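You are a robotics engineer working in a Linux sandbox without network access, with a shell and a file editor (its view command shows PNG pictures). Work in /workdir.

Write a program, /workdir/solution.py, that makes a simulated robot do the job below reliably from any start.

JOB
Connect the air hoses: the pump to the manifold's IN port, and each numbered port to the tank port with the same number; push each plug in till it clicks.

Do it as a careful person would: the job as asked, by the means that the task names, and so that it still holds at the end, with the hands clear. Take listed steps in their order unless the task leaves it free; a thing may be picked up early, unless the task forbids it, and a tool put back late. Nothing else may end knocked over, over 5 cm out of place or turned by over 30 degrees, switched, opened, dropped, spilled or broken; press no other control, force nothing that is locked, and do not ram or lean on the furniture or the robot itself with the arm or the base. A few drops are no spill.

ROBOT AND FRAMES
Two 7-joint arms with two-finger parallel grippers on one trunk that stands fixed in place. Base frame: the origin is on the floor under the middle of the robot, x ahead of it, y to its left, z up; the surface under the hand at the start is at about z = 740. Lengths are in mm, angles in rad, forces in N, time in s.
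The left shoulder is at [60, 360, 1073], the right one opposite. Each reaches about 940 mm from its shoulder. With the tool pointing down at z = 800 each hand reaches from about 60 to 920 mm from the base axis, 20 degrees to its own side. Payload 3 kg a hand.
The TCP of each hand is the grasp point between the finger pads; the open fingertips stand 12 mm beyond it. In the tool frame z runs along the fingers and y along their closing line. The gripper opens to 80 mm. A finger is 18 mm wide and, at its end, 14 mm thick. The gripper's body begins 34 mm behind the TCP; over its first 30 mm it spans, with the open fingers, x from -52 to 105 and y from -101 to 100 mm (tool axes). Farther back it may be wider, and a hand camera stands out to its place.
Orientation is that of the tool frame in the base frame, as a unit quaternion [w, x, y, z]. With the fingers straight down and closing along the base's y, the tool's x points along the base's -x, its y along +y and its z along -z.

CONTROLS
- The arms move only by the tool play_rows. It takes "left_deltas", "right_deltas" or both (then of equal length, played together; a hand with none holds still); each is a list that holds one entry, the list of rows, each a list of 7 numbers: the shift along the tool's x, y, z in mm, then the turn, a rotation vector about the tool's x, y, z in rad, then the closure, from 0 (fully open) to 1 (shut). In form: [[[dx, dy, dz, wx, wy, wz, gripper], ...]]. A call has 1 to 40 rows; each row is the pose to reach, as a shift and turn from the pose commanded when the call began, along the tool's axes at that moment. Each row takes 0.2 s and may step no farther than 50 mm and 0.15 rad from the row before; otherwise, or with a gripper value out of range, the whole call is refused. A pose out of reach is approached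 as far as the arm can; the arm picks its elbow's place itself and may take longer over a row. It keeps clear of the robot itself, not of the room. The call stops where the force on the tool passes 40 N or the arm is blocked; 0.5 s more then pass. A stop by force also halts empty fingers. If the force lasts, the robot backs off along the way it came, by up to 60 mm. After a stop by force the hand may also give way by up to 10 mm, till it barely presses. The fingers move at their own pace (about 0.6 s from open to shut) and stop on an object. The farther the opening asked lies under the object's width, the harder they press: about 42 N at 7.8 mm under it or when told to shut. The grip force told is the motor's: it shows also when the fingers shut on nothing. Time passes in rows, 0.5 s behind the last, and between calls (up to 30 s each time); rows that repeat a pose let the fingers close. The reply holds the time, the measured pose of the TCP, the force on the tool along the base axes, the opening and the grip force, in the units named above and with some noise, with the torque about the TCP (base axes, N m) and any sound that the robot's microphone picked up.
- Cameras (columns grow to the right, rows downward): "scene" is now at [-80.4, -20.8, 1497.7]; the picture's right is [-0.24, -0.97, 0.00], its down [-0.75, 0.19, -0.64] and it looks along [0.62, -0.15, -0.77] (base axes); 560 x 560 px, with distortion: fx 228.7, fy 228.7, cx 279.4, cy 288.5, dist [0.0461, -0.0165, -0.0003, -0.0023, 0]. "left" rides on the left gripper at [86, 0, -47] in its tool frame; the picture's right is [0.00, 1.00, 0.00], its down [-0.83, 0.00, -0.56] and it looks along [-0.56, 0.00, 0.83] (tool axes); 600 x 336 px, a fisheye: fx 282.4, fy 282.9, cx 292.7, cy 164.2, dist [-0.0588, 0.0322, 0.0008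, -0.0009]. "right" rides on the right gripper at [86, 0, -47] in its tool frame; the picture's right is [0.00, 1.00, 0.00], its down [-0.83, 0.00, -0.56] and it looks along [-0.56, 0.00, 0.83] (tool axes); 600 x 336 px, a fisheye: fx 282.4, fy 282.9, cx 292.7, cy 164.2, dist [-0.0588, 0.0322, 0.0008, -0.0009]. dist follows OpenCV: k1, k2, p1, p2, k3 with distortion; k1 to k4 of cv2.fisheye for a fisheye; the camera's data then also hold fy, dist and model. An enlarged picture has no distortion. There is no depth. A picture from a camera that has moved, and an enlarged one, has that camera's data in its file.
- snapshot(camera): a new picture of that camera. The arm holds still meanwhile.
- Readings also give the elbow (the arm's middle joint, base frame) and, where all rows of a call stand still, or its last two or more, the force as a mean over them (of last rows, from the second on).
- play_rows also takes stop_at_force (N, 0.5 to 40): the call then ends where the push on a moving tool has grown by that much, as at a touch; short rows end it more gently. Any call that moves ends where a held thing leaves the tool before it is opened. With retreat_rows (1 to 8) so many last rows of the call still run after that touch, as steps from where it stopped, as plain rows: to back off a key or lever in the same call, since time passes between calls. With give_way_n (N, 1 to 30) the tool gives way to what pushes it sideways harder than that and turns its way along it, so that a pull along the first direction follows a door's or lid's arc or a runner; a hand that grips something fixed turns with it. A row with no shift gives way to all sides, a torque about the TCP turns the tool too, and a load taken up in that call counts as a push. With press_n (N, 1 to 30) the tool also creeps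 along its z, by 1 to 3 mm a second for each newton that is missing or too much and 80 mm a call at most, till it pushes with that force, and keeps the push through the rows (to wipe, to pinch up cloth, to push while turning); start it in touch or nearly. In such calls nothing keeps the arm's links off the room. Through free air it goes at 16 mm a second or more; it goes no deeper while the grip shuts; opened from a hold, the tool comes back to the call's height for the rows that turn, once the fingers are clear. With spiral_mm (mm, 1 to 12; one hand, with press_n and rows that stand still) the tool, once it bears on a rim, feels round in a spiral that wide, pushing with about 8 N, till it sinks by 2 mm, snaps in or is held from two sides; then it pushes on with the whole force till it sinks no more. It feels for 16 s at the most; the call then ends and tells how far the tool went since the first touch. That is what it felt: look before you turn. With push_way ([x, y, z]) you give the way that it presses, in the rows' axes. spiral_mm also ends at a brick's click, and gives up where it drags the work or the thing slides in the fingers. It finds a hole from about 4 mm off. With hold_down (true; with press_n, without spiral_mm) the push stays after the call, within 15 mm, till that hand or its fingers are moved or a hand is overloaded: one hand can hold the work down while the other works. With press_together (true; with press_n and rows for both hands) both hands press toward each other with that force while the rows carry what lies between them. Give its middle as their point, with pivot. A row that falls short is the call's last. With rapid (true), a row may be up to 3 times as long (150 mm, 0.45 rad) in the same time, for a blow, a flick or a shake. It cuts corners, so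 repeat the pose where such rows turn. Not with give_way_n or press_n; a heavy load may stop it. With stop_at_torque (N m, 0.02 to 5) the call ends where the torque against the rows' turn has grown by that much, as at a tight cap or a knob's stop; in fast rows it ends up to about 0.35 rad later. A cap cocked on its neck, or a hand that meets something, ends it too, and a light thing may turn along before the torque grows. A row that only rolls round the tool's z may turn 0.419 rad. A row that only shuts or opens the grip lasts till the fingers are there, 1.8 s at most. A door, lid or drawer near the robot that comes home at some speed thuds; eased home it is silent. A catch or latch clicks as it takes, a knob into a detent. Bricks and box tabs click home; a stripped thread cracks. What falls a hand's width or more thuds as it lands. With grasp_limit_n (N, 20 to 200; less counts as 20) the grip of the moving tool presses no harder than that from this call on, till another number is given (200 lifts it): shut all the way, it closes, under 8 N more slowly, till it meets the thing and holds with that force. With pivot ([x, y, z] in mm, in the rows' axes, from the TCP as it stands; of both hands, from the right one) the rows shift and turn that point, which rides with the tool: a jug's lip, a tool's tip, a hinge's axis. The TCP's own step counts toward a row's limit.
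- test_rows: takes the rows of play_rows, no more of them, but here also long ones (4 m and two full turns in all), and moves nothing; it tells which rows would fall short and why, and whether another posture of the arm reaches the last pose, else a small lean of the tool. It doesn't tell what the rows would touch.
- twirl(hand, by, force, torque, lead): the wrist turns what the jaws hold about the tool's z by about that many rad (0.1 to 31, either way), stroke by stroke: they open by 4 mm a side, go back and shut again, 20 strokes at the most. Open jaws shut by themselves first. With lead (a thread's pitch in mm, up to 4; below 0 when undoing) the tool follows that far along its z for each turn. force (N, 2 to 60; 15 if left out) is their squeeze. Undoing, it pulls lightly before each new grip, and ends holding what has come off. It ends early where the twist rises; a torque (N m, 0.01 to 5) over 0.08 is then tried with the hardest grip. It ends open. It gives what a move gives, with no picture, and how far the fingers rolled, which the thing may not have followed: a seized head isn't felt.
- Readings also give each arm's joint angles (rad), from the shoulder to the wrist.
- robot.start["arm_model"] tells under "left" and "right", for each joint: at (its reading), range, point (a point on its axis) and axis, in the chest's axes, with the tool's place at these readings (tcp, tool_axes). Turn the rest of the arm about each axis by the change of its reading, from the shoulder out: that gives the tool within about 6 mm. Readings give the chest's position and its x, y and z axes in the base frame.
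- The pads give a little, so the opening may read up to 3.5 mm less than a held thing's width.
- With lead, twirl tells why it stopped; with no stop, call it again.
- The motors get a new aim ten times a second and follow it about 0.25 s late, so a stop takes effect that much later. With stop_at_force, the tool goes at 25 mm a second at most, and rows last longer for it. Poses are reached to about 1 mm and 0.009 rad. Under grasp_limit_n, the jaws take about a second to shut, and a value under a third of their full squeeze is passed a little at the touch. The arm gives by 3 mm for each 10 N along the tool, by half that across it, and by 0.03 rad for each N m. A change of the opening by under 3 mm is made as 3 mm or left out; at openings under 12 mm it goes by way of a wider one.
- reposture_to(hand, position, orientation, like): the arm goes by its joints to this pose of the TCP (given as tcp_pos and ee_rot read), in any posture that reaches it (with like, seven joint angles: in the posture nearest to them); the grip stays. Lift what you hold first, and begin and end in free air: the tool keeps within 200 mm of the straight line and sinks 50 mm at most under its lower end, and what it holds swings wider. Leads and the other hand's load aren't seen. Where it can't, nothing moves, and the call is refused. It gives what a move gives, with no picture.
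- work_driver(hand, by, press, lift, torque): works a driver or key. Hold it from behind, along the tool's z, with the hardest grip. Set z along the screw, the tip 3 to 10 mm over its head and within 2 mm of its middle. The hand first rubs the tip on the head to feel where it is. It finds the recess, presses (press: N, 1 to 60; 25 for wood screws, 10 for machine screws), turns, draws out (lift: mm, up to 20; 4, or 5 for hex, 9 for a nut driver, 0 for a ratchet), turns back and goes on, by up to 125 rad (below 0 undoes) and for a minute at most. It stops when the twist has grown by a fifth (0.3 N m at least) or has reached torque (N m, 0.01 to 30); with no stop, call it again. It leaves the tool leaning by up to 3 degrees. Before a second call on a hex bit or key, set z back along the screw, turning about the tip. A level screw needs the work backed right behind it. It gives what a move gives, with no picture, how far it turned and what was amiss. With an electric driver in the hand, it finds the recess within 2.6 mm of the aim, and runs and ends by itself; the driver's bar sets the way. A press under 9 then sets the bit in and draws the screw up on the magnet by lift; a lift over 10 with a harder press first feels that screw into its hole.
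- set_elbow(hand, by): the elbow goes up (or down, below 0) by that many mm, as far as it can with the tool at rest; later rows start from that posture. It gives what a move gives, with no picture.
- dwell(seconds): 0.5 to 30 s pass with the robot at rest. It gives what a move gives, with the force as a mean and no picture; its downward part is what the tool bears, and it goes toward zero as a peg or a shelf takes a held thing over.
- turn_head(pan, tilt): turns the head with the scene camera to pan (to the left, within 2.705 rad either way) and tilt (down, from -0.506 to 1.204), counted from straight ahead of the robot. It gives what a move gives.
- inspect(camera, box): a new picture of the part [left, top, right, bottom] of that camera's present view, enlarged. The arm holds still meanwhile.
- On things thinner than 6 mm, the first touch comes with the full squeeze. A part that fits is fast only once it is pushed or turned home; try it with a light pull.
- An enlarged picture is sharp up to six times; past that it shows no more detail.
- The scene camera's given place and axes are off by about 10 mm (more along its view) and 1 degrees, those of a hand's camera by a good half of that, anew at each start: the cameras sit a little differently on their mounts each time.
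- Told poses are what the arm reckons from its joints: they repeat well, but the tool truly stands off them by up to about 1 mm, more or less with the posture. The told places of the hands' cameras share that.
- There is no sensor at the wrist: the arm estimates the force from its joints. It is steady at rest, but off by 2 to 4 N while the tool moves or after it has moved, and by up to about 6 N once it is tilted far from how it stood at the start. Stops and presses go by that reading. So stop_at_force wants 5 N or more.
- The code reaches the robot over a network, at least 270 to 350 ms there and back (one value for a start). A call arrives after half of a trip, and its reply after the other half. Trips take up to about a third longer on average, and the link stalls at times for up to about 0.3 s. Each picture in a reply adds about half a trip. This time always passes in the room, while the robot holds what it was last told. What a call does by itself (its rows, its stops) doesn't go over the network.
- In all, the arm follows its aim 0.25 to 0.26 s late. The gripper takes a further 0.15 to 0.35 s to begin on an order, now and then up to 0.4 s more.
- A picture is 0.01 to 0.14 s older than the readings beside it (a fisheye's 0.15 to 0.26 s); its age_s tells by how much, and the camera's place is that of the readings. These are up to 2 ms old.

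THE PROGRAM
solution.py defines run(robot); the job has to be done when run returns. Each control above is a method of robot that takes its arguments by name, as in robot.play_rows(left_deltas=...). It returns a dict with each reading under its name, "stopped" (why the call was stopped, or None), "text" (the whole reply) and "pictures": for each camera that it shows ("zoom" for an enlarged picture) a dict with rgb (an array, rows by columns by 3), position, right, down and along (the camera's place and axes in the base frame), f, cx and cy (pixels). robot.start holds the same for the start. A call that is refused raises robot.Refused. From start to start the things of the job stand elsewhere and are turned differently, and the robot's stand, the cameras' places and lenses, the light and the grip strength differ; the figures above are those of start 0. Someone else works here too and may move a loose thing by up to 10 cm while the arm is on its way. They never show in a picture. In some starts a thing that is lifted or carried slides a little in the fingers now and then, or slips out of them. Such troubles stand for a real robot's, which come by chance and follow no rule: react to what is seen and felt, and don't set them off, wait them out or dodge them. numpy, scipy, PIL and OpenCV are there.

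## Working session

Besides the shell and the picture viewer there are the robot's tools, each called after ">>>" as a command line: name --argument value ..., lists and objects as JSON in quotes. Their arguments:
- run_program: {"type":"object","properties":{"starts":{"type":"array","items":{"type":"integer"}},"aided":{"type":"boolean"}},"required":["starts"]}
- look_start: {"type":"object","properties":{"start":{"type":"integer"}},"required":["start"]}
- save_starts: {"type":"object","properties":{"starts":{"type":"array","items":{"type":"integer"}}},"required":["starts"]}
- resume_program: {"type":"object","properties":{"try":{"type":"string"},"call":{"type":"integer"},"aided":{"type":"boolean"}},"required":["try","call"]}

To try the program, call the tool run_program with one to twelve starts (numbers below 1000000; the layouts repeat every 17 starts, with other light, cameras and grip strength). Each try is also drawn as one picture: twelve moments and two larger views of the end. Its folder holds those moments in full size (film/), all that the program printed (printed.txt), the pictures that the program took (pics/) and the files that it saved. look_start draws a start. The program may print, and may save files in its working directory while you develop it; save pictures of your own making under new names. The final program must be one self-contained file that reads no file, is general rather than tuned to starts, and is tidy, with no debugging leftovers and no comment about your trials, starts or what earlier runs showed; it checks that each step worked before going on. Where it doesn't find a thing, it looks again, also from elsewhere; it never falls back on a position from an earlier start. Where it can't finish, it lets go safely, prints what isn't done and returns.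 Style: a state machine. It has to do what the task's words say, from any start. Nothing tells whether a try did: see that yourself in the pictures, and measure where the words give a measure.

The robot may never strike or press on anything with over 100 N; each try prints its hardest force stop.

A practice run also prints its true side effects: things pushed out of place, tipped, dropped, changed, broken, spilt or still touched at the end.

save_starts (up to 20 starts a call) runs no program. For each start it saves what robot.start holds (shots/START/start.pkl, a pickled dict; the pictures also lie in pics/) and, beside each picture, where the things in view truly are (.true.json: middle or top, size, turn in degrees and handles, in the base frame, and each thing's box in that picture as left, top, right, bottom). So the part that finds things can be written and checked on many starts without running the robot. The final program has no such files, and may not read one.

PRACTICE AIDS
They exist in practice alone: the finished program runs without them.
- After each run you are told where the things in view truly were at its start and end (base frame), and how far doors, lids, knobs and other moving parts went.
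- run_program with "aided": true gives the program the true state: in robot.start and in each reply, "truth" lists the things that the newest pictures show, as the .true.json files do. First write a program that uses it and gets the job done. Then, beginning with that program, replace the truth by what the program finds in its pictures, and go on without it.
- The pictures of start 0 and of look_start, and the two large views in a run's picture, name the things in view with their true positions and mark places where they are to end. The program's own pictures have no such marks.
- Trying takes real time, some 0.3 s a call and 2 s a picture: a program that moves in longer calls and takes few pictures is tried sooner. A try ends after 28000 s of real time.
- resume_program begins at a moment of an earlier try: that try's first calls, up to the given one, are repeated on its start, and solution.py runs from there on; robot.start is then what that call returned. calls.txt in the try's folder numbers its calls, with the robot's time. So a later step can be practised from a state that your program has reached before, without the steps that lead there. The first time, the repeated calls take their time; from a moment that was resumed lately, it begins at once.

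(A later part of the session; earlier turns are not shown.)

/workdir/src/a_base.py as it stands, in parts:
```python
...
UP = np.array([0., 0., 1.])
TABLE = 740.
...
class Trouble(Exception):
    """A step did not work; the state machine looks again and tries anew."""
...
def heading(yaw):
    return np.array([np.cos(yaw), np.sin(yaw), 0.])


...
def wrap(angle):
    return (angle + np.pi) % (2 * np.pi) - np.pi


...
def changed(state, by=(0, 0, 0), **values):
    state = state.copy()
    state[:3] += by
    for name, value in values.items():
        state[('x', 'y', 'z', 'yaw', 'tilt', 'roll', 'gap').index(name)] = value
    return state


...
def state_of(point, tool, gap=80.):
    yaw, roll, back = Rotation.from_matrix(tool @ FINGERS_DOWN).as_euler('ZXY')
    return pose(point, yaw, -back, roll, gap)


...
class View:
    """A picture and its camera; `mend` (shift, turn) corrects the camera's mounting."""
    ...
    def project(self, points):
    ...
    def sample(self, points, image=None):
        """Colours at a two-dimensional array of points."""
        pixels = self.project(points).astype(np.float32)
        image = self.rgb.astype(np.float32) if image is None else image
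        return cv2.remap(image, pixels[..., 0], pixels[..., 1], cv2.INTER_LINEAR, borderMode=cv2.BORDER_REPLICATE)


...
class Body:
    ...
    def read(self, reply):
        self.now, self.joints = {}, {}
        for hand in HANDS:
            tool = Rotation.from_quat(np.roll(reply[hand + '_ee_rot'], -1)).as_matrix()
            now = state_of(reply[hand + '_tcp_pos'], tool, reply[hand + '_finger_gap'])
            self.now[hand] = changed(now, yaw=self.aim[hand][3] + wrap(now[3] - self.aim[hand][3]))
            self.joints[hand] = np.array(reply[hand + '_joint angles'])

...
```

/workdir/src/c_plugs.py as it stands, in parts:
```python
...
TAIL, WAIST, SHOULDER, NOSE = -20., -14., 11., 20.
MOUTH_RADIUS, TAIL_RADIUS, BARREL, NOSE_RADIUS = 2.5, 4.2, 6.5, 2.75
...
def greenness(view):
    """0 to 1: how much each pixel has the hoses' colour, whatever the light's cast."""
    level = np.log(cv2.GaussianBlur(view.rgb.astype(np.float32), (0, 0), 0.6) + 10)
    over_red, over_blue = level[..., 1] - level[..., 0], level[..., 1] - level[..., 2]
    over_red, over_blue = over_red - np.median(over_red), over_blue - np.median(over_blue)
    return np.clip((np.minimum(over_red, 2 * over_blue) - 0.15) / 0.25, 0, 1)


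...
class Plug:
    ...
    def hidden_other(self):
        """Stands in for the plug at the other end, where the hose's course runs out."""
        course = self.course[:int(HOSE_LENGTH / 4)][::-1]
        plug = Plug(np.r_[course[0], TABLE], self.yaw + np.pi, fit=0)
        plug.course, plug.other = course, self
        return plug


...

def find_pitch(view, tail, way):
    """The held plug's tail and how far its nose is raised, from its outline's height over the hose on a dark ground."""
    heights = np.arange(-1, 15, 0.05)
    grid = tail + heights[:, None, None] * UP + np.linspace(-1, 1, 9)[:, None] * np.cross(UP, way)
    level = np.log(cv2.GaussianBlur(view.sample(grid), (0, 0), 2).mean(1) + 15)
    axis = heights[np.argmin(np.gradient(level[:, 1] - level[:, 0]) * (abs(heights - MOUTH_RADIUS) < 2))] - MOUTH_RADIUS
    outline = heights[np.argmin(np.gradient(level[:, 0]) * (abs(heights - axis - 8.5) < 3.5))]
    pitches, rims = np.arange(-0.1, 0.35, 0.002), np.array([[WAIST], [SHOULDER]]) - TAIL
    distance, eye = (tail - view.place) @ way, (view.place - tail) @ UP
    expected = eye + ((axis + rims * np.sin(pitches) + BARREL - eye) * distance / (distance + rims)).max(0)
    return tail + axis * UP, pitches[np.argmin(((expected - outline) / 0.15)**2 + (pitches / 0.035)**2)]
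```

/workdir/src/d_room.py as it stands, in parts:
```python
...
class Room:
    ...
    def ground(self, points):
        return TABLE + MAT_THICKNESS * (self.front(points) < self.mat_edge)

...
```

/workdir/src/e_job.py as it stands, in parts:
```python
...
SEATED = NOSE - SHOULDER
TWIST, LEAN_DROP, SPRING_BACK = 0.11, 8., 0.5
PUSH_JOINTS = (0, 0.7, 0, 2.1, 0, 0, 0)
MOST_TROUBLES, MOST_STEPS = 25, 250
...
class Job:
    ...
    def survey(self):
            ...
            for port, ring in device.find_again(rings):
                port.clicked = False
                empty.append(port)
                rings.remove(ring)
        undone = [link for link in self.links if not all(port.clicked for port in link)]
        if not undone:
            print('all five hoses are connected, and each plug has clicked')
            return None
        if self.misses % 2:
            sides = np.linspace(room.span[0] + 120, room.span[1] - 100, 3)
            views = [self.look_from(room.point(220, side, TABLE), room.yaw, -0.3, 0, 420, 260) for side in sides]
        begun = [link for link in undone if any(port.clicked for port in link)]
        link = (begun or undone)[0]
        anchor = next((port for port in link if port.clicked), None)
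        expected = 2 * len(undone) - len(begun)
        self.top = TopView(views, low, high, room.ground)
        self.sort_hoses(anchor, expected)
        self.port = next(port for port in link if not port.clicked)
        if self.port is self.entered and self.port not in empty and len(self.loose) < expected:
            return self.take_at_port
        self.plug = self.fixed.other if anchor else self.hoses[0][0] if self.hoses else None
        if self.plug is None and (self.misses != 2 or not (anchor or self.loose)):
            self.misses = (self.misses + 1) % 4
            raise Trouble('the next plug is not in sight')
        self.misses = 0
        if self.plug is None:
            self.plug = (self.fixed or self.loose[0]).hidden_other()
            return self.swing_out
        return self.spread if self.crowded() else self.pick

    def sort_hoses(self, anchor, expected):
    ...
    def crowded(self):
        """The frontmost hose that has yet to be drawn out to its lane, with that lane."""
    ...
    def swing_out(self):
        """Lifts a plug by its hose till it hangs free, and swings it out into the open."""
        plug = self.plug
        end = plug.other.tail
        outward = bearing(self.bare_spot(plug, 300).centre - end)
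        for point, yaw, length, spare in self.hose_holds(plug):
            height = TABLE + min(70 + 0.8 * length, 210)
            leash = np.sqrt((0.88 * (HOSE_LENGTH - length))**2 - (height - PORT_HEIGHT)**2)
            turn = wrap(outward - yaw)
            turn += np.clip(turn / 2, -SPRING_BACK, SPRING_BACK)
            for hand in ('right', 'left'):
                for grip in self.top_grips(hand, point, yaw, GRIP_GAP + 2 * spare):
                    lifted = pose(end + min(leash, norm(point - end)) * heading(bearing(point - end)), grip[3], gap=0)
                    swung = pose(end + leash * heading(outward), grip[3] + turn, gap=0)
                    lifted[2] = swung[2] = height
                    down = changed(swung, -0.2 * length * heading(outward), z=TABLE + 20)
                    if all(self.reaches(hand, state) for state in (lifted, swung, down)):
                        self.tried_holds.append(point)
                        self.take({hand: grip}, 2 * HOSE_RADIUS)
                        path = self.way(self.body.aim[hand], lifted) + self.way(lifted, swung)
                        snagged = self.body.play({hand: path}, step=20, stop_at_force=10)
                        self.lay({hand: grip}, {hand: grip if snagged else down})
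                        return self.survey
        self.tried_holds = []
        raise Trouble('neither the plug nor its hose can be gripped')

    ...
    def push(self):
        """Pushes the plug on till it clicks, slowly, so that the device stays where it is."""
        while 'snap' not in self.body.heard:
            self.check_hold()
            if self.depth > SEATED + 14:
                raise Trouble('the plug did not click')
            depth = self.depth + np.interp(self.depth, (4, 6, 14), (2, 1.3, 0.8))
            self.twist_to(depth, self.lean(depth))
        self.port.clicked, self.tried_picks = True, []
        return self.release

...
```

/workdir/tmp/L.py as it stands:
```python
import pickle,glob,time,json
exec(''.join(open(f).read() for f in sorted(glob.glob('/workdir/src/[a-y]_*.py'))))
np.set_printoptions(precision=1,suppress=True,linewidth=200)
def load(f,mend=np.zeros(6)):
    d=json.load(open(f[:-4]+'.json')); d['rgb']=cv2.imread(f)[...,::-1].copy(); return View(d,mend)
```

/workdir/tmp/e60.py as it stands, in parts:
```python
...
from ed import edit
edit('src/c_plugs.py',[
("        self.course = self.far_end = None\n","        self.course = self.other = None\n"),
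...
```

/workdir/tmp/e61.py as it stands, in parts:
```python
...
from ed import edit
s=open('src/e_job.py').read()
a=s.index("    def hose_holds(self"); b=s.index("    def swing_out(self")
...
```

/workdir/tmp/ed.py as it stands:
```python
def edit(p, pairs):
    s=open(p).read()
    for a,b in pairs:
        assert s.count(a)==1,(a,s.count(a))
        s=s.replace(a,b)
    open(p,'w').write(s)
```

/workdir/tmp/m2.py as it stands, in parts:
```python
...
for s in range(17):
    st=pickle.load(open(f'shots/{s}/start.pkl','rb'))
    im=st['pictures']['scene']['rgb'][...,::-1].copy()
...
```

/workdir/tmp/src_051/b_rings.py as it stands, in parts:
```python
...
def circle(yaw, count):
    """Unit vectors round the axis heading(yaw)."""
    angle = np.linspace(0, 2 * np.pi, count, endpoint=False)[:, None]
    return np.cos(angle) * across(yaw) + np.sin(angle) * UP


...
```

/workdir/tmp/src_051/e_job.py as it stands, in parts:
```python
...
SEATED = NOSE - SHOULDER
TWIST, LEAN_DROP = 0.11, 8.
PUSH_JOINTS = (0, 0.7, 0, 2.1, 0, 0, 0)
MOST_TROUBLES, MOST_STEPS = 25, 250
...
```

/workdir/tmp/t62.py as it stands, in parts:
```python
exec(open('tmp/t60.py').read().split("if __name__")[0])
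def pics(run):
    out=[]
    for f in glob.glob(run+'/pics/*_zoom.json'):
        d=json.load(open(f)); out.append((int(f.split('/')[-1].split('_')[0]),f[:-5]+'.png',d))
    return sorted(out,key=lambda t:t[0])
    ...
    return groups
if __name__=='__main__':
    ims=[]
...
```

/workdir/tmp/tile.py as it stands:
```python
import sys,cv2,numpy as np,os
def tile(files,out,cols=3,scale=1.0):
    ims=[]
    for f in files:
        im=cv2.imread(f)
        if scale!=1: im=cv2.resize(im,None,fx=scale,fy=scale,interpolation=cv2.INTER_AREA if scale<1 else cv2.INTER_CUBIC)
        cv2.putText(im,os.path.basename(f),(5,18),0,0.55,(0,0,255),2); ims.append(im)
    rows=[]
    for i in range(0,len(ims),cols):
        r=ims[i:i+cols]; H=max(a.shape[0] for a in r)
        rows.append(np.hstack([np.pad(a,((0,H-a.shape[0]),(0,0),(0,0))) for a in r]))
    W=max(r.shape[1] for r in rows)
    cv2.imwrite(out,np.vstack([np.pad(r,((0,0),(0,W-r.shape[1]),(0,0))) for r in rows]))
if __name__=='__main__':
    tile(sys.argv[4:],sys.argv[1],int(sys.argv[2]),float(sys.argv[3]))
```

View /workdir/tmp/v.png

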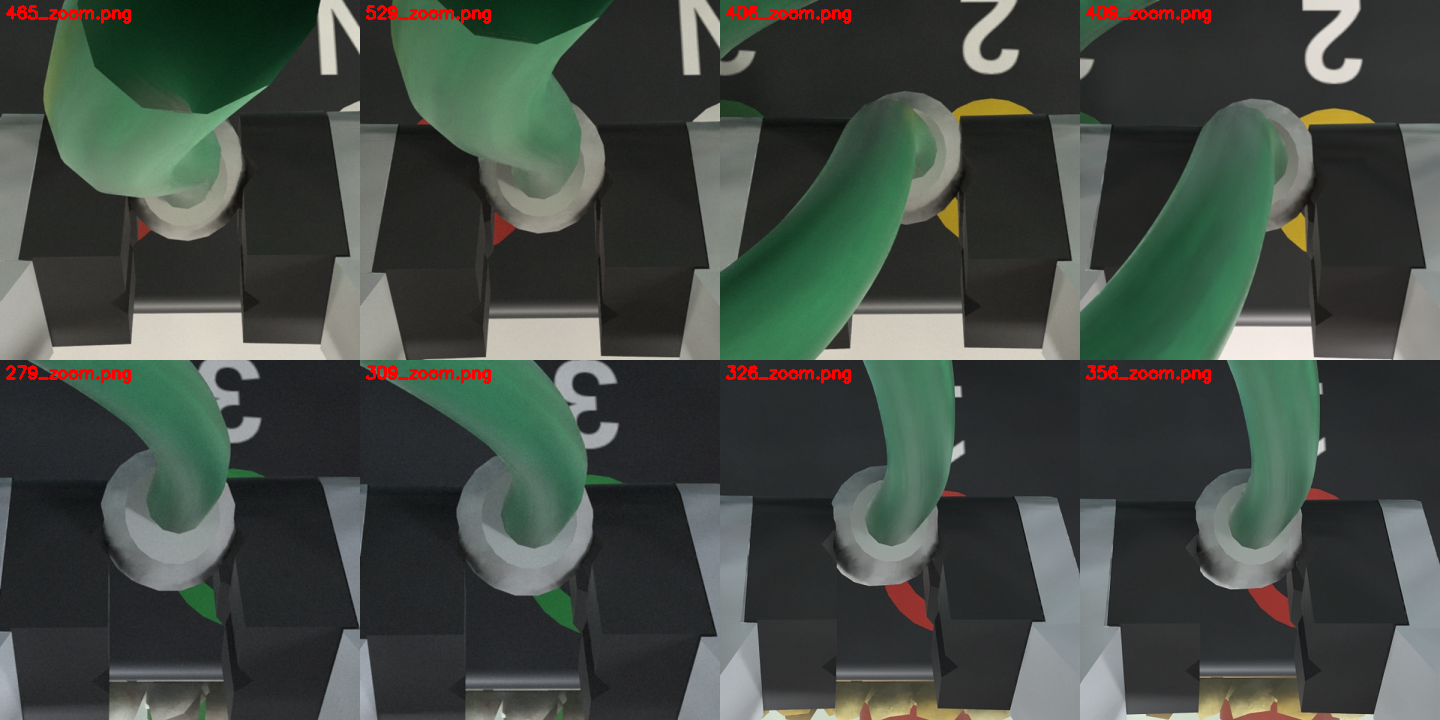

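```bash
cd /workdir && grep "^cal" runs/056_start44/log.txt; sed -n 76,90p runs/056_start44/log.txt | cut -c1-200 | grep "hold\|pitch"; cat > tmp/t63.py <<'E'
exec(open('tmp/L.py').read())
def plugview(run,n,mend,nose):
    v=load(f'runs/{run}/pics/{n}_zoom.png',mend)
    s=load(f'runs/{run}/pics/000_right.png')
    M=np.array([[0,1,0],[-0.829,0,-0.559],[-0.559,0,0.829]]).T
    tool=v.told_axes@M.T; tcp=v.told_place-tool@np.array([86,0,-47.])
    st=state_of(tcp,tool); way=heading(st[3])
    return v,tcp+nose+(TAIL-NOSE)*way,way
import re
cal=[l for l in open('runs/056_start44/log.txt') if l.startswith('cal')][0]
m=np.array(re.findall(r'-?\d+\.\d*',cal),float); m[3:]=np.radians(m[3:])
ims=[]
for n in (279,309):
    v,tail,way=plugview('056_start44',n,m,np.array([31.7,.5,-9.2]))
    print(n,v.project(tail),find_pitch(v,tail,way),tail)
    heights = np.arange(-1, 15, 0.05)
    grid = tail + heights[:, None, None] * UP + np.linspace(-1, 1, 9)[:, None] * np.cross(UP, way)
    level = np.log(cv2.GaussianBlur(v.sample(grid), (0, 0), 2).mean(1) + 15)
    np.set_printoptions(precision=2)
    print(np.c_[heights,level[:,1]-level[:,0],level[:,0]][::10].T)
    im=v.rgb.copy()
    for h in range(-1,15): cv2.circle(im,tuple(np.int32(v.project(tail+h*UP))),2,(255,0,0),-1)
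    ims.append(im)
cv2.imwrite('tmp/v.png',np.hstack(ims)[...,::-1])
E
python3 tmp/t63.py
```

```text
cal [-6.2  4.   9.3] [-0.3  0.2  0.1]
   hold [ 0.6  0.6 -1. ] nose [31.7  0.5 -9.2] 11.6 true-model [-1.2 -0.2  0.3] 90 [ 0.9  0.9 -0.4  1.7  0.   0.1  0.7]
   pitch 1.72 true 0 [  0.6  -1.  -11.7]
   hold [ 0.4  0.7 -0.6] nose [30.9  0.7 -9.6] 11.6 true-model [-1.2 -0.1  0.1] 90 [ 0.9  0.9 -0.4  1.7  0.   0.1  0.6]
   pitch 0.69 true 0 [-1.1 -1.1 -0.4]
279 [305.6 307. ] (array([732.2,  13.5, 789.1]), np.float64(0.18800000000000025)) [732.2  13.5 787.3]
[[-1.   -0.5   0.    0.5   1.    1.5   2.    2.5   3.    3.5   4.    4.5   5.    5.5   6.    6.5   7.    7.5   8.    8.5   9.    9.5  10.   10.5  11.   11.5  12.   12.5  13.   13.5  14.   14.5 ]
 [ 0.07  0.05  0.05  0.05  0.04  0.03  0.02  0.02  0.02  0.17  0.63  0.51  0.3   0.04  0.02  0.03  0.03  0.03  0.03  0.04  0.04  0.03  0.03  0.01  0.03  0.02  0.    0.02  0.02  0.08  0.09  0.1 ]
 [ 4.98  5.08  5.08  5.09  5.1   5.05  5.03  5.02  4.94  4.72  3.94  3.94  3.94  3.94  3.96  3.95  3.96  3.96  3.97  3.96  3.98  4.32  4.76  4.69  4.25  4.4   4.58  4.75  4.8   4.77  4.76  4.76]]
309 [299.23 318.81] (array([732.88,  13.22, 789.99]), np.float64(0.18800000000000025)) [732.88  13.22 788.04]
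[[-1.   -0.5   0.    0.5   1.    1.5   2.    2.5   3.    3.5   4.    4.5   5.    5.5   6.    6.5   7.    7.5   8.    8.5   9.    9.5  10.   10.5  11.   11.5  12.   12.5  13.   13.5  14.   14.5 ]
 [ 0.17  0.12  0.05  0.06  0.05  0.03  0.02  0.02  0.02  0.39  0.62  0.48  0.29  0.03  0.03  0.02  0.02  0.03  0.03  0.04  0.04  0.04  0.04  0.02  0.04  0.01  0.01  0.01  0.01  0.01  0.02  0.02]
 [ 4.62  4.76  5.08  5.08  5.08  5.04  5.05  5.06  4.99  4.41  3.94  3.97  3.96  3.95  3.97  3.98  3.97  3.98  3.98  3.98  3.99  4.28  4.77  4.59  4.26  4.39  4.57  4.77  4.83  4.81  4.8   4.78]]
```

View /workdir/tmp/v.png

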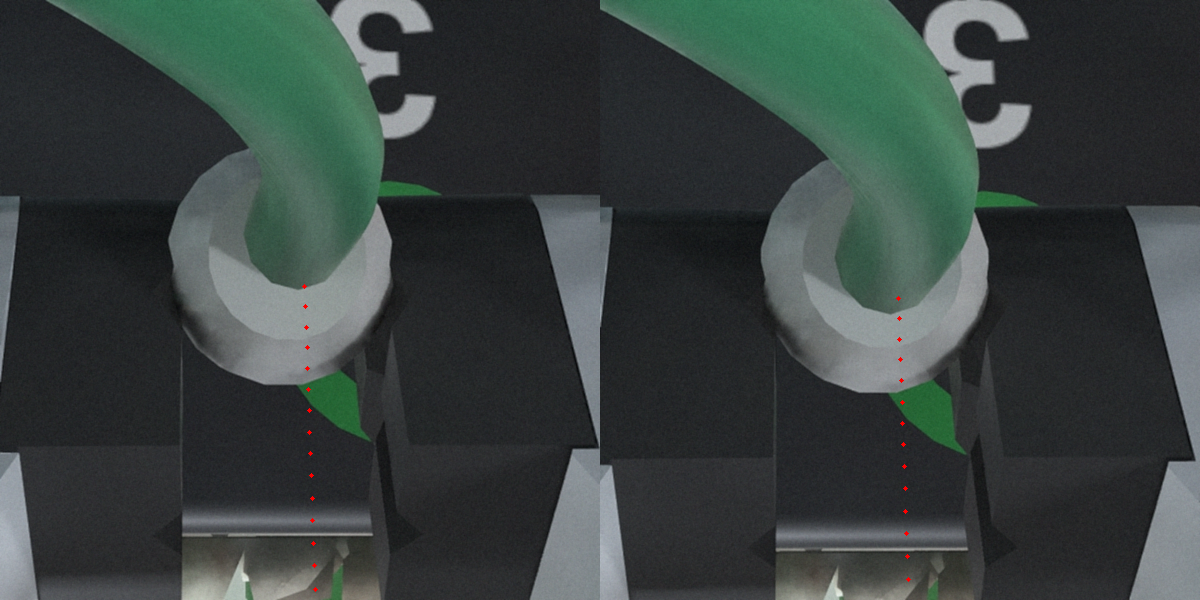

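>>> save_starts --starts '[44]'

```text
shots/44: start.pkl, pics/000_scene.true.json, pics/000_right.true.json, pics/000_left.true.json
```

```bash
cd /workdir && cat runs/056_start44/pics/279_zoom.json | head -c 900; echo; ls runs/056_start44/pics | grep -E "^27[3-9]|^28"; sed -n 272,283p runs/056_start44/calls.txt | cut -c1-200; grep -h "^   pitch\|^   hold" runs/051_start*/log.txt | cut -c1-100 | head -24
```

```text
{"position": [642.8, 13.1, 788.6], "right": [0.0009, 1.0, 0.0001], "down": [0.3868, -0.0004, 0.9222], "along": [0.9222, -0.0008, -0.3868], "f": 1391.3, "cx": 182.7, "cy": -238.3, "age_s": 0.215}
276_zoom.json
276_zoom.png
277_zoom.json
277_zoom.png
279_zoom.json
279_zoom.png
287_zoom.json
287_zoom.png
288_zoom.json
288_zoom.png
289_zoom.json
289_zoom.png
272 525.7 s play_rows
273 529.8 s play_rows
274 533.9 s play_rows
275 538.0 s play_rows
276 542.0 s play_rows
277 546.1 s play_rows
278 550.1 s play_rows
279 554.3 s play_rows
280 558.3 s play_rows
281 562.4 s play_rows
282 566.5 s play_rows
283 570.6 s play_rows
   hold [ 1.5 -0.6  0.1] nose [32.5 -0.2 -8.2] 11.5 true-model [-0.9  0.1 -1.1] 91 [ 0.5  0.7 -0.3  
   pitch -0.57 true 1 [-1.4 -0.2  0.2]
   hold [ 1.5 -0.6 -0.3] nose [32.4 -0.2 -9.5] 11.5 true-model [ 0.2  0.5 -1. ] 90 [ 1.1  1.  -0.5  
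   pitch 0.8 true 0 [-0.3 -0.4  0.5]
   hold [ 1.5 -0.8 -1.7] nose [32.3 -0.4 -9.9] 11.5 true-model [-0.9 -0.  -0.1] 90 [-0.4  0.6  0.2  
   pitch 0.34 true 1 [-1.   0.9  0. ]
   hold [ 1.5 -0.9 -1. ] nose [32.  -0.5 -9.8] 11.5 true-model [-0.3  0.9 -0.2] 90 [ 0.3  0.6 -0.2  
   pitch 0.57 true 0 [-0.7  0.6 -0.5]
   hold [ 1.2 -0.9 -1.2] nose [ 31.8  -0.5 -10. ] 11.5 true-model [-0.5  0.4 -0.1] 90 [ 0.8  0.7 -0.
   pitch -0.11 true 0 [-0.8  0.4  0.5]
   hold [ 1.5 -0.9  0.1] nose [32.2 -0.4 -8.4] 11.5 true-model [-0.9  0.6  0.1] 90 [ 1.   0.9 -0.5  
   pitch 0.34 true 0 [-0.8  0.2 -0.1]
   hold [ 1.2 -1.1 -1.2] nose [ 31.7  -0.7 -10. ] 11.5 true-model [-0.8  1.   0.1] 93 [-0.   0.6  0.
   pitch 1.72 true 3 [-0.8  0.9  0.3]
   hold [ 1.5 -1.1 -1.9] nose [32.2 -0.6 -9.8] 11.5 true-model [-1.   0.5  0.4] 92 [-0.   0.6  0.   
   pitch 1.15 true 2 [-0.8  0.6 -0.4]
   hold [ 1.5 -0.8 -0.3] nose [31.9 -0.4 -9.5] 11.5 true-model [-0.8  0.2  0.2] 90 [ 0.9  0.8 -0.5  
   pitch -0.11 true 0 [-0.5  0.1 -0.2]
   hold [ 1.5 -1.5 -1. ] nose [32.5 -1.3 -9.7] 11.4 true-model [ 0.4  0.5 -0.3] 91 [ 0.9  0.8 -0.5  
   pitch 0.46 true 1 [ 0.1  1.1 -0.1]
   hold [ 1.5  0.3 -0.7] nose [32.   0.7 -9.1] 11.9 true-model [ 0.2 -0.9  0.7] 91 [ 0.5  0.7 -0.3  
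   pitch 0.46 true 1 [ 0.1 -0.7  0.1]
   hold [ 1.   0.4 -0.8] nose [31.8  0.8 -9.4] 11.8 true-model [-0.2 -0.   0. ] 90 [ 1.1  1.  -0.5  
   pitch 0.46 true 0 [-0.4 -1.4 -0.3]
```

```bash
cd /workdir && cat > tmp/t64.py <<'E'
exec(open('tmp/L.py').read())
import re
st=pickle.load(open('shots/44/start.pkl','rb'))
tool0=Rotation.from_quat(np.roll(st['right_ee_rot'],-1)).as_matrix(); v0=View(st['pictures']['right'])
place,M=tool0.T@(v0.place-st['right_tcp_pos']),tool0.T@v0.axes
print(place,M)
cal=[l for l in open('runs/056_start44/log.txt') if l.startswith('cal')][0]
m=np.array(re.findall(r'-?\d+\.\d*',cal),float); m[3:]=np.radians(m[3:])
np.set_printoptions(precision=2)
for n,nose in ((277,(31.1,-.1,-8.2)),(279,(31.7,.5,-9.2)),(309,(30.9,.7,-9.6))):
    v=load(f'runs/056_start44/pics/{n}_zoom.png',m)
    tool=v.told_axes@M.T; tcp=v.told_place-tool@place; s=state_of(tcp,tool); way=heading(s[3])
    tail=tcp+nose+(TAIL-NOSE)*way
    print(n,s,tail,v.project(tail),v.project(tail+6*way))
E
python3 tmp/t64.py; sed -n 76,83p runs/056_start44/log.txt | cut -c1-220; python3 tmp/tile.py tmp/v.png 2 0.7 runs/056_start44/pics/{277,279}_zoom.png
```

```text
[ 85.6   0.5 -48.7] [[ 0.  -0.8 -0.6]
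 [ 1.   0.   0. ]
 [-0.  -0.6  0.8]]
277 [739.42 -24.17 817.52  -0.     0.58  -0.    80.  ] [730.52 -24.2  809.32] [300.03 262.73] [292.75 266.21]
279 [741.12  12.42 794.38  -0.     0.58   0.    80.  ] [732.82  12.99 785.18] [292.94 266.15] [285.01 270.99]
309 [741.82  12.15 795.17  -0.     0.58   0.    80.  ] [732.72  12.87 785.57] [291.13 269.02] [282.85 274.56]
>> pick 219 428.6
>> sight_port 231 451.4
   hold [ 0.6  0.6 -1. ] nose [31.7  0.5 -9.2] 11.6 true-model [-1.2 -0.2  0.3] 90 [ 0.9  0.9 -0.4  1.7  0.   0.1  0.7]
>> line_up 236 459.5
   pitch 1.72 true 0 [  0.6  -1.  -11.7]
!! Trouble('the plug has tipped in the fingers') [740.2  12.4 795.2   0.    0.6   0.   11.6] [-1.3 -0.7  0.2] [ 0.9  1.  -0.4  1.6  0.   0.2  0.7]
>> recover 238 462.4
>> survey 242 474.2
```

View /workdir/tmp/v.png

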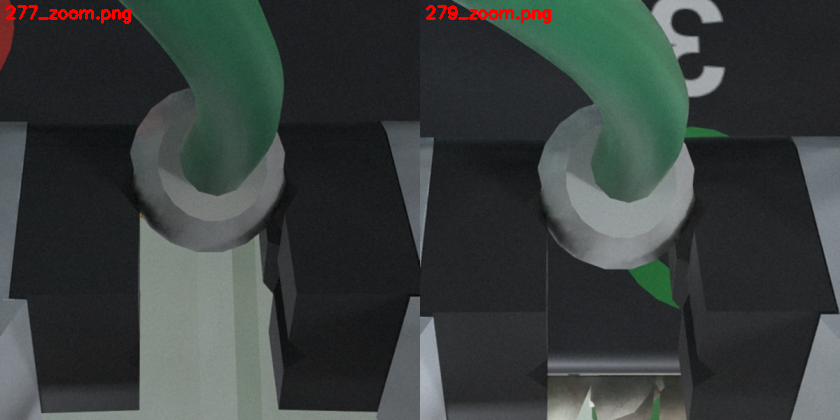

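```bash
cd /workdir && ls runs | grep -E "^05[1356]" | tr '\n' ' '; ls shots | tr '\n' ' '
```

```text
051_start34 051_start38 051_start39 051_start41 051_start42 051_start44 053_start36 053_start39 053_start40 053_start43 053_start44 053_start46 055_start36 055_start39 055_start43 055_start44 056_start39 056_start40 056_start43 056_start44 0 1 10 11 12 13 14 15 16 2 3 4 44 5 6 7 8 9 
```

>>> save_starts --starts '[34,35,36,38,39,40,41,42,43,46]'

```text
shots/34: start.pkl, pics/000_scene.true.json, pics/000_right.true.json, pics/000_left.true.json
shots/35: start.pkl, pics/000_scene.true.json, pics/000_right.true.json, pics/000_left.true.json
shots/36: start.pkl, pics/000_scene.true.json, pics/000_right.true.json, pics/000_left.true.json
shots/38: start.pkl, pics/000_scene.true.json, pics/000_right.true.json, pics/000_left.true.json
shots/39: start.pkl, pics/000_scene.true.json, pics/000_right.true.json, pics/000_left.true.json
shots/40: start.pkl, pics/000_scene.true.json, pics/000_right.true.json, pics/000_left.true.json
shots/41: start.pkl, pics/000_scene.true.json, pics/000_right.true.json, pics/000_left.true.json
shots/42: start.pkl, pics/000_scene.true.json, pics/000_right.true.json, pics/000_left.true.json
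shots/43: start.pkl, pics/000_scene.true.json, pics/000_right.true.json, pics/000_left.true.json
shots/46: start.pkl, pics/000_scene.true.json, pics/000_right.true.json, pics/000_left.true.json
```

```bash
cd /workdir && cat > tmp/t65.py <<'E'
exec(open('tmp/t62.py').read().split("if __name__ ")[0].replace("if __name__=='__main__':","if 0:"))
import re
num=lambda l: np.array(re.findall(r'-?\d+\.?\d*',l),float)
data=[]
for run in sorted(glob.glob('runs/05[1356]_start*')):
    s=int(run.split('start')[1]); st=pickle.load(open(f'shots/{s}/start.pkl','rb'))
    tool0=Rotation.from_quat(np.roll(st['right_ee_rot'],-1)).as_matrix(); v0=View(st['pictures']['right'])
    place,M=tool0.T@(v0.place-st['right_tcp_pos']),tool0.T@v0.axes
    L=open(run+'/log.txt').read().splitlines()
    m=num([l for l in L if l.startswith('cal')][-1]); m[3:]=np.radians(m[3:])
    recs=[]
    for l in L:
        if l.startswith('   hold'): nose=num(l)[3:6]
        if l.startswith('   pitch'): recs.append((nose,num(l)))
    ps=[p for p in pics(run) if 770<p[2]['position'][2]<800]
    if len(ps)!=len(recs): print('skip',run,len(ps),len(recs)); continue
    for p,(nose,r) in zip(ps,recs):
        if len(r)<2: continue
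        v=load(p[1],m); tool=v.told_axes@M.T; tcp=v.told_place-tool@place; way=heading(state_of(tcp,tool)[3])
        data.append((run[5:]+'/%d'%p[0],v,tcp+nose+(TAIL-NOSE)*way,way,r))
pickle.dump([(n,v.data,np.r_[(v.place-v.told_place)@v.told_axes,Rotation.from_matrix(v.told_axes.T@v.axes).as_rotvec()],t,w,r) for n,v,t,w,r in data],open('tmp/pitch.pkl','wb'))
print(len(data))
E
python3 tmp/t65.py; cat > tmp/t66.py <<'E'
exec(open('tmp/L.py').read())
data=[(n,View(d,m),t,w,r) for n,d,m,t,w,r in pickle.load(open('tmp/pitch.pkl','rb'))]
def fp(view, tail, way, half=3.3, kr=1.0, low=-3):
    heights = np.arange(low, 15, 0.05)
    grid = tail + heights[:, None, None] * UP + np.linspace(-1, 1, 9)[:, None] * np.cross(UP, way)
    level = np.log(cv2.GaussianBlur(view.sample(grid), (0, 0), 2).mean(1) + 15)
    axis = heights[np.argmin(np.gradient(level[:, 1] - kr*level[:, 0]) * (abs(heights - MOUTH_RADIUS) < half))] - MOUTH_RADIUS
    outline = heights[np.argmin(np.gradient(level[:, 0]) * (abs(heights - axis - 8.5) < 3.5))]
    pitches, rims = np.arange(-0.1, 0.35, 0.002), np.array([[WAIST], [SHOULDER]]) - TAIL
    distance, eye = (tail - view.place) @ way, (view.place - tail) @ UP
    expected = eye + ((axis + rims * np.sin(pitches) + BARREL - eye) * distance / (distance + rims)).max(0)
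    return axis, pitches[np.argmin(((expected - outline) / 0.15)**2 + (pitches / 0.035)**2)]
for name,kw in (('old',dict(half=2,low=-1)),('wide',dict()),('wide 1.5',dict(kr=1.5)),('wide 2',dict(kr=2)),('wide4 2',dict(kr=2,half=4))):
    for d in (0,0.8,1.6):
        res=np.array([fp(v,t+d*UP,w,**kw) for n,v,t,w,r in data]); err=np.degrees(res[:,1])-[r[1] for *_,r in data]
        ok=abs(err)<4
        print(name,d,'axis pct',np.round(np.percentile(res[:,0],[1,10,50,90,99]),1),'err mean %.2f sd %.2f'%(err[ok].mean(),err[ok].std()),'bad',(~ok).sum(),[(data[i][0][1:],int(err[i])) for i in np.where(~ok)[0]][:5])
E
python3 tmp/t66.py
```

```text
175
old 0 axis pct [-1.3 -0.6 -0.2  0.4  1.3] err mean 0.31 sd 0.87 bad 7 [('53_start44/411', 4), ('53_start44/499', 5), ('55_start43/398', 16), ('56_start39/465', 10), ('56_start43/409', 6)]
old 0.8 axis pct [-1.8 -1.4 -1.  -0.4  1.1] err mean 0.29 sd 0.85 bad 8 [('53_start44/411', 4), ('53_start44/499', 5), ('55_start43/398', 16), ('56_start39/465', 10), ('56_start43/409', 13)]
old 1.6 axis pct [-2.  -2.  -1.7 -0.7  2. ] err mean 0.14 sd 0.92 bad 20 [('51_start42/373', -5), ('51_start44/352', 12), ('53_start36/130', 18), ('53_start40/193', -5), ('53_start43/196', 15)]
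wide 0 axis pct [-1.1 -0.6 -0.2  0.4  3.2] err mean 0.31 sd 0.87 bad 7 [('53_start44/411', 4), ('53_start44/499', 12), ('55_start43/398', 16), ('56_start39/465', 10), ('56_start43/409', 12)]
wide 0.8 axis pct [-1.9 -1.4 -1.  -0.1  3. ] err mean 0.28 sd 0.86 bad 11 [('51_start44/352', 12), ('53_start44/411', 4), ('53_start44/499', 12), ('55_start43/398', 16), ('55_start44/402', 12)]
wide 1.6 axis pct [-2.6 -2.2 -1.8 -0.9  3.1] err mean 0.28 sd 0.83 bad 15 [('51_start44/352', 12), ('53_start40/457', 14), ('53_start44/411', 4), ('53_start44/499', 12), ('55_start43/398', 16)]
wide 1.5 0 axis pct [-1.1 -0.6 -0.2  0.4  1.9] err mean 0.13 sd 0.88 bad 5 [('53_start44/411', 4), ('53_start44/499', 4), ('56_start43/409', 12), ('56_start44/443', 5), ('56_start44/788', -5)]
wide 1.5 0.8 axis pct [-1.9 -1.4 -1.  -0.4  2.5] err mean 0.12 sd 0.86 bad 6 [('51_start44/352', 12), ('53_start44/411', 4), ('53_start44/499', 12), ('56_start43/409', 12), ('56_start44/443', 5)]
wide 1.5 1.6 axis pct [-2.7 -2.2 -1.8 -1.2  2. ] err mean 0.12 sd 0.86 bad 6 [('51_start44/352', 12), ('53_start44/411', 4), ('53_start44/499', 12), ('56_start43/409', 9), ('56_start44/443', 5)]
wide 2 0 axis pct [-1.1 -0.6 -0.2  0.4  1.9] err mean 0.11 sd 0.87 bad 5 [('53_start44/411', 4), ('53_start44/499', 4), ('56_start43/409', 12), ('56_start44/443', 5), ('56_start44/788', -5)]
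wide 2 0.8 axis pct [-1.9 -1.4 -1.  -0.4  1.1] err mean 0.11 sd 0.87 bad 5 [('53_start44/411', 4), ('53_start44/499', 4), ('56_start43/409', 12), ('56_start44/443', 5), ('56_start44/788', -5)]
wide 2 1.6 axis pct [-2.7 -2.2 -1.8 -1.2  0.3] err mean 0.11 sd 0.87 bad 5 [('53_start44/411', 4), ('53_start44/499', 4), ('56_start43/409', 9), ('56_start44/443', 5), ('56_start44/788', -5)]
wide4 2 0 axis pct [-1.1 -0.6 -0.2  0.4  1.9] err mean 0.11 sd 0.87 bad 5 [('53_start44/411', 4), ('53_start44/499', 4), ('56_start43/409', 12), ('56_start44/443', 5), ('56_start44/788', -5)]
wide4 2 0.8 axis pct [-1.9 -1.4 -1.  -0.4  1.1] err mean 0.11 sd 0.87 bad 5 [('53_start44/411', 4), ('53_start44/499', 4), ('56_start43/409', 9), ('56_start44/443', 5), ('56_start44/788', -5)]
wide4 2 1.6 axis pct [-2.7 -2.2 -1.8 -1.2  0.3] err mean 0.11 sd 0.87 bad 5 [('53_start44/411', 4), ('53_start44/499', 4), ('56_start43/409', 8), ('56_start44/443', 5), ('56_start44/788', -5)]
```

```bash
cd /workdir && cat >> tmp/t66.py <<'E'
print()
rows=[]
for n,v,t,w,r in data:
    a,p=fp(v,t,w,kr=2)
    grid = t + (a+np.arange(3.3,6,.1))[:, None, None] * UP + np.linspace(-1, 1, 9)[:, None] * np.cross(UP, w)
    g=v.sample(grid,greenness(v)).mean()
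    rows.append((round(float(g),2),n,round(a,1),round(np.degrees(p)),r[1]))
print(*sorted(rows)[::-1][:14],sep='\n')
E
python3 tmp/t66.py | tail -14; python3 tmp/tile.py tmp/v.png 4 0.5 runs/053_start44/pics/{411,499}_zoom.png runs/056_start44/pics/{443,788}_zoom.png
```

```text
(0.65, '056_start43/409', np.float64(3.2), 14, np.float64(2.0))
(0.58, '056_start39/406', np.float64(-0.6), 2, np.float64(3.0))
(0.15, '056_start44/788', np.float64(-1.0), -6, np.float64(0.0))
(0.0, '056_start44/923', np.float64(0.3), -3, np.float64(-4.0))
(0.0, '056_start44/857', np.float64(-0.1), 0, np.float64(0.0))
(0.0, '056_start44/684', np.float64(-0.0), -1, np.float64(0.0))
(0.0, '056_start44/641', np.float64(1.0), -4, np.float64(-5.0))
(0.0, '056_start44/581', np.float64(-0.4), -1, np.float64(0.0))
(0.0, '056_start44/443', np.float64(-0.6), 6, np.float64(0.0))
(0.0, '056_start44/398', np.float64(-0.3), 0, np.float64(0.0))
(0.0, '056_start44/309', np.float64(-0.5), 1, np.float64(0.0))
(0.0, '056_start44/279', np.float64(-1.5), 3, np.float64(0.0))
(0.0, '056_start44/241', np.float64(-0.9), 2, np.float64(2.0))
(0.0, '056_start43/290', np.float64(0.4), 0, np.float64(1.0))
```

View /workdir/tmp/v.png

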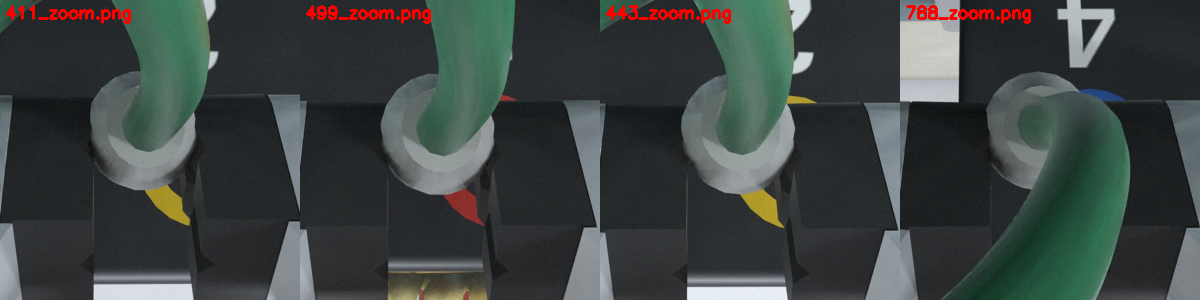

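```bash
cd /workdir && cat > tmp/e62.py <<'E'
import sys; sys.path.insert(0,'tmp')
from ed import edit
s=open('src/c_plugs.py').read()
a=s.index("def find_pitch(")
s=s[:a]+'''def find_pitch(view, tail, way):
    """The held plug's tail and how far its nose is raised, from its outline's height over the hose on a dark ground.

    Where the hose hides the tail, the plug is taken to lie as expected.
    """
    heights = np.arange(-3, 15, 0.05)
    grid = tail + heights[:, None, None] * UP + np.linspace(-1, 1, 9)[:, None] * np.cross(UP, way)
    red, green, blue = np.log(cv2.GaussianBlur(view.sample(grid), (0, 0), 2).mean(1) + 15).T
    axis = heights[np.argmin(np.gradient(green - 2 * red) * (abs(heights - MOUTH_RADIUS) < 3.3))] - MOUTH_RADIUS
    if view.sample(grid, greenness(view))[abs(heights - axis - 4.6) < 1.3].mean() > 0.1:
        return tail, 0.
    outline = heights[np.argmin(np.gradient(np.minimum(red, blue)) * (abs(heights - axis - 8.5) < 3.5))]
    pitches, rims = np.arange(-0.1, 0.35, 0.002), np.array([[WAIST], [SHOULDER]]) - TAIL
    distance, eye = (tail - view.place) @ way, (view.place - tail) @ UP
    expected = eye + ((axis + rims * np.sin(pitches) + BARREL - eye) * distance / (distance + rims)).max(0)
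    return tail + axis * UP, pitches[np.argmin(((expected - outline) / 0.15)**2 + (pitches / 0.035)**2)]
'''
open('src/c_plugs.py','w').write(s)
edit('src/e_job.py',[
("TWIST, LEAN_DROP, SPRING_BACK = 0.11, 8., 0.5\n","TWIST, LEAN_DROP = 0.11, 8.\n"),
("""            turn = wrap(outward - yaw)
            turn += np.clip(turn / 2, -SPRING_BACK, SPRING_BACK)
""",""),
("grip[3] + turn, gap=0)\n                    lifted","grip[3] + wrap(outward - yaw), gap=0)\n                    lifted"),
("down = changed(swung, -0.2 * length * heading(outward), z=TABLE + 20)","down = changed(swung, 0.4 * (150 - length) * heading(outward) * (length > 150), z=TABLE + 20)"),
("""        if self.misses % 2:
            sides""","""        closely = self.misses % 2
        if closely:
            sides"""),
("""        if self.plug is None and (self.misses != 2 or not (anchor or self.loose)):
            self.misses = (self.misses + 1) % 4
            raise Trouble('the next plug is not in sight')
        self.misses = 0
        if self.plug is None:
            self.plug = (self.fixed or self.loose[0]).hidden_other()
            return self.swing_out
        return self.spread if self.crowded() else self.pick
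""","""        self.misses = self.misses + 1 if closely or not self.plug else 0
        if self.plug:
            return self.spread if self.crowded() else self.pick
        if closely or self.misses < 3 or not (anchor or self.loose):
            raise Trouble('the next plug is not in sight')
        self.plug, self.misses = (self.fixed or self.loose[0]).hidden_other(), 0
        return self.swing_out
"""),
("down = changed(swung, 0.4 * (150 - length) * heading(outward) * (length > 150), z=TABLE + 20)","down = changed(swung, -0.4 * max(length - 150, 0) * heading(outward), z=TABLE + 20)"),
("self.port.clicked, self.tried_picks = True, []","self.port.clicked, self.tried_picks, self.misses = True, [], 0"),
])
E
python3 tmp/e62.py; cat > tmp/t67.py <<'E'
exec(open('tmp/L.py').read())
data=[(n,View(d,m),t,w,r) for n,d,m,t,w,r in pickle.load(open('tmp/pitch.pkl','rb'))]
for d in (-1,0,0.8,1.6):
    res=np.array([(lambda o:(o[0][2]-t[2],o[1]))(find_pitch(v,t+d*UP,w)) for n,v,t,w,r in data]); err=np.degrees(res[:,1])-[r[1] for *_,r in data]
    ok=abs(err)<3
    print(d,'axis pct',np.round(np.percentile(res[:,0],[1,10,50,90,99]),1),'err mean %.2f sd %.2f'%(err[ok].mean(),err[ok].std()),'bad',(~ok).sum(),[(data[i][0][1:],int(err[i])) for i in np.where(~ok)[0]][:7])
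E
python3 tmp/t67.py; awk 'length>120' src/[a-y]*.py
```

```text
-1 axis pct [-1.1 -0.6 -0.1  0.4  1.3] err mean 0.08 sd 0.77 bad 4 [('53_start39/395', -3), ('53_start43/238', 3), ('56_start39/406', -3), ('56_start44/279', 3)]
0 axis pct [-1.1 -0.6 -0.1  0.4  1.3] err mean 0.08 sd 0.77 bad 4 [('53_start39/395', -3), ('53_start43/238', 3), ('56_start39/406', -3), ('56_start44/279', 3)]
0.8 axis pct [-1.1 -0.6 -0.2  0.4  1.3] err mean 0.08 sd 0.77 bad 4 [('53_start39/395', -3), ('53_start43/238', 3), ('56_start39/406', -3), ('56_start44/279', 3)]
1.6 axis pct [-1.1 -0.5 -0.1  0.5  1.7] err mean 0.08 sd 0.77 bad 4 [('53_start39/395', -3), ('53_start43/238', 3), ('56_start39/406', -3), ('56_start44/279', 3)]
```

```bash
cd /workdir && ls && cat mk.sh && cat tmp/mkx.sh && wc -l src/* && md5sum tmp/final_052.py solution.py
```

```text
mk.sh
pics
runs
shots
solution.py
src
start0
tmp
#!/bin/bash
cd /workdir; if [ "$1" = final ]; then cat src/[a-y]_*.py > solution.py; else cat src/[a-z]_*.py > solution.py; fi; python3 -m pyflakes solution.py 2>/dev/null; python3 -c "import ast;ast.parse(open('solution.py').read())"
cd /workdir; (cat src/[a-z]_*.py; echo "$2"; cat tmp/$1.py) > solution.py
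  244 src/a_base.py
   89 src/b_rings.py
  211 src/c_plugs.py
  203 src/d_room.py
  666 src/e_job.py
   70 src/z_debug.py
 1483 total
facd85dfc7fba4a6029314b617916efc  tmp/final_052.py
0648555aa6af7551941d23f3648bfdb6  solution.py
```

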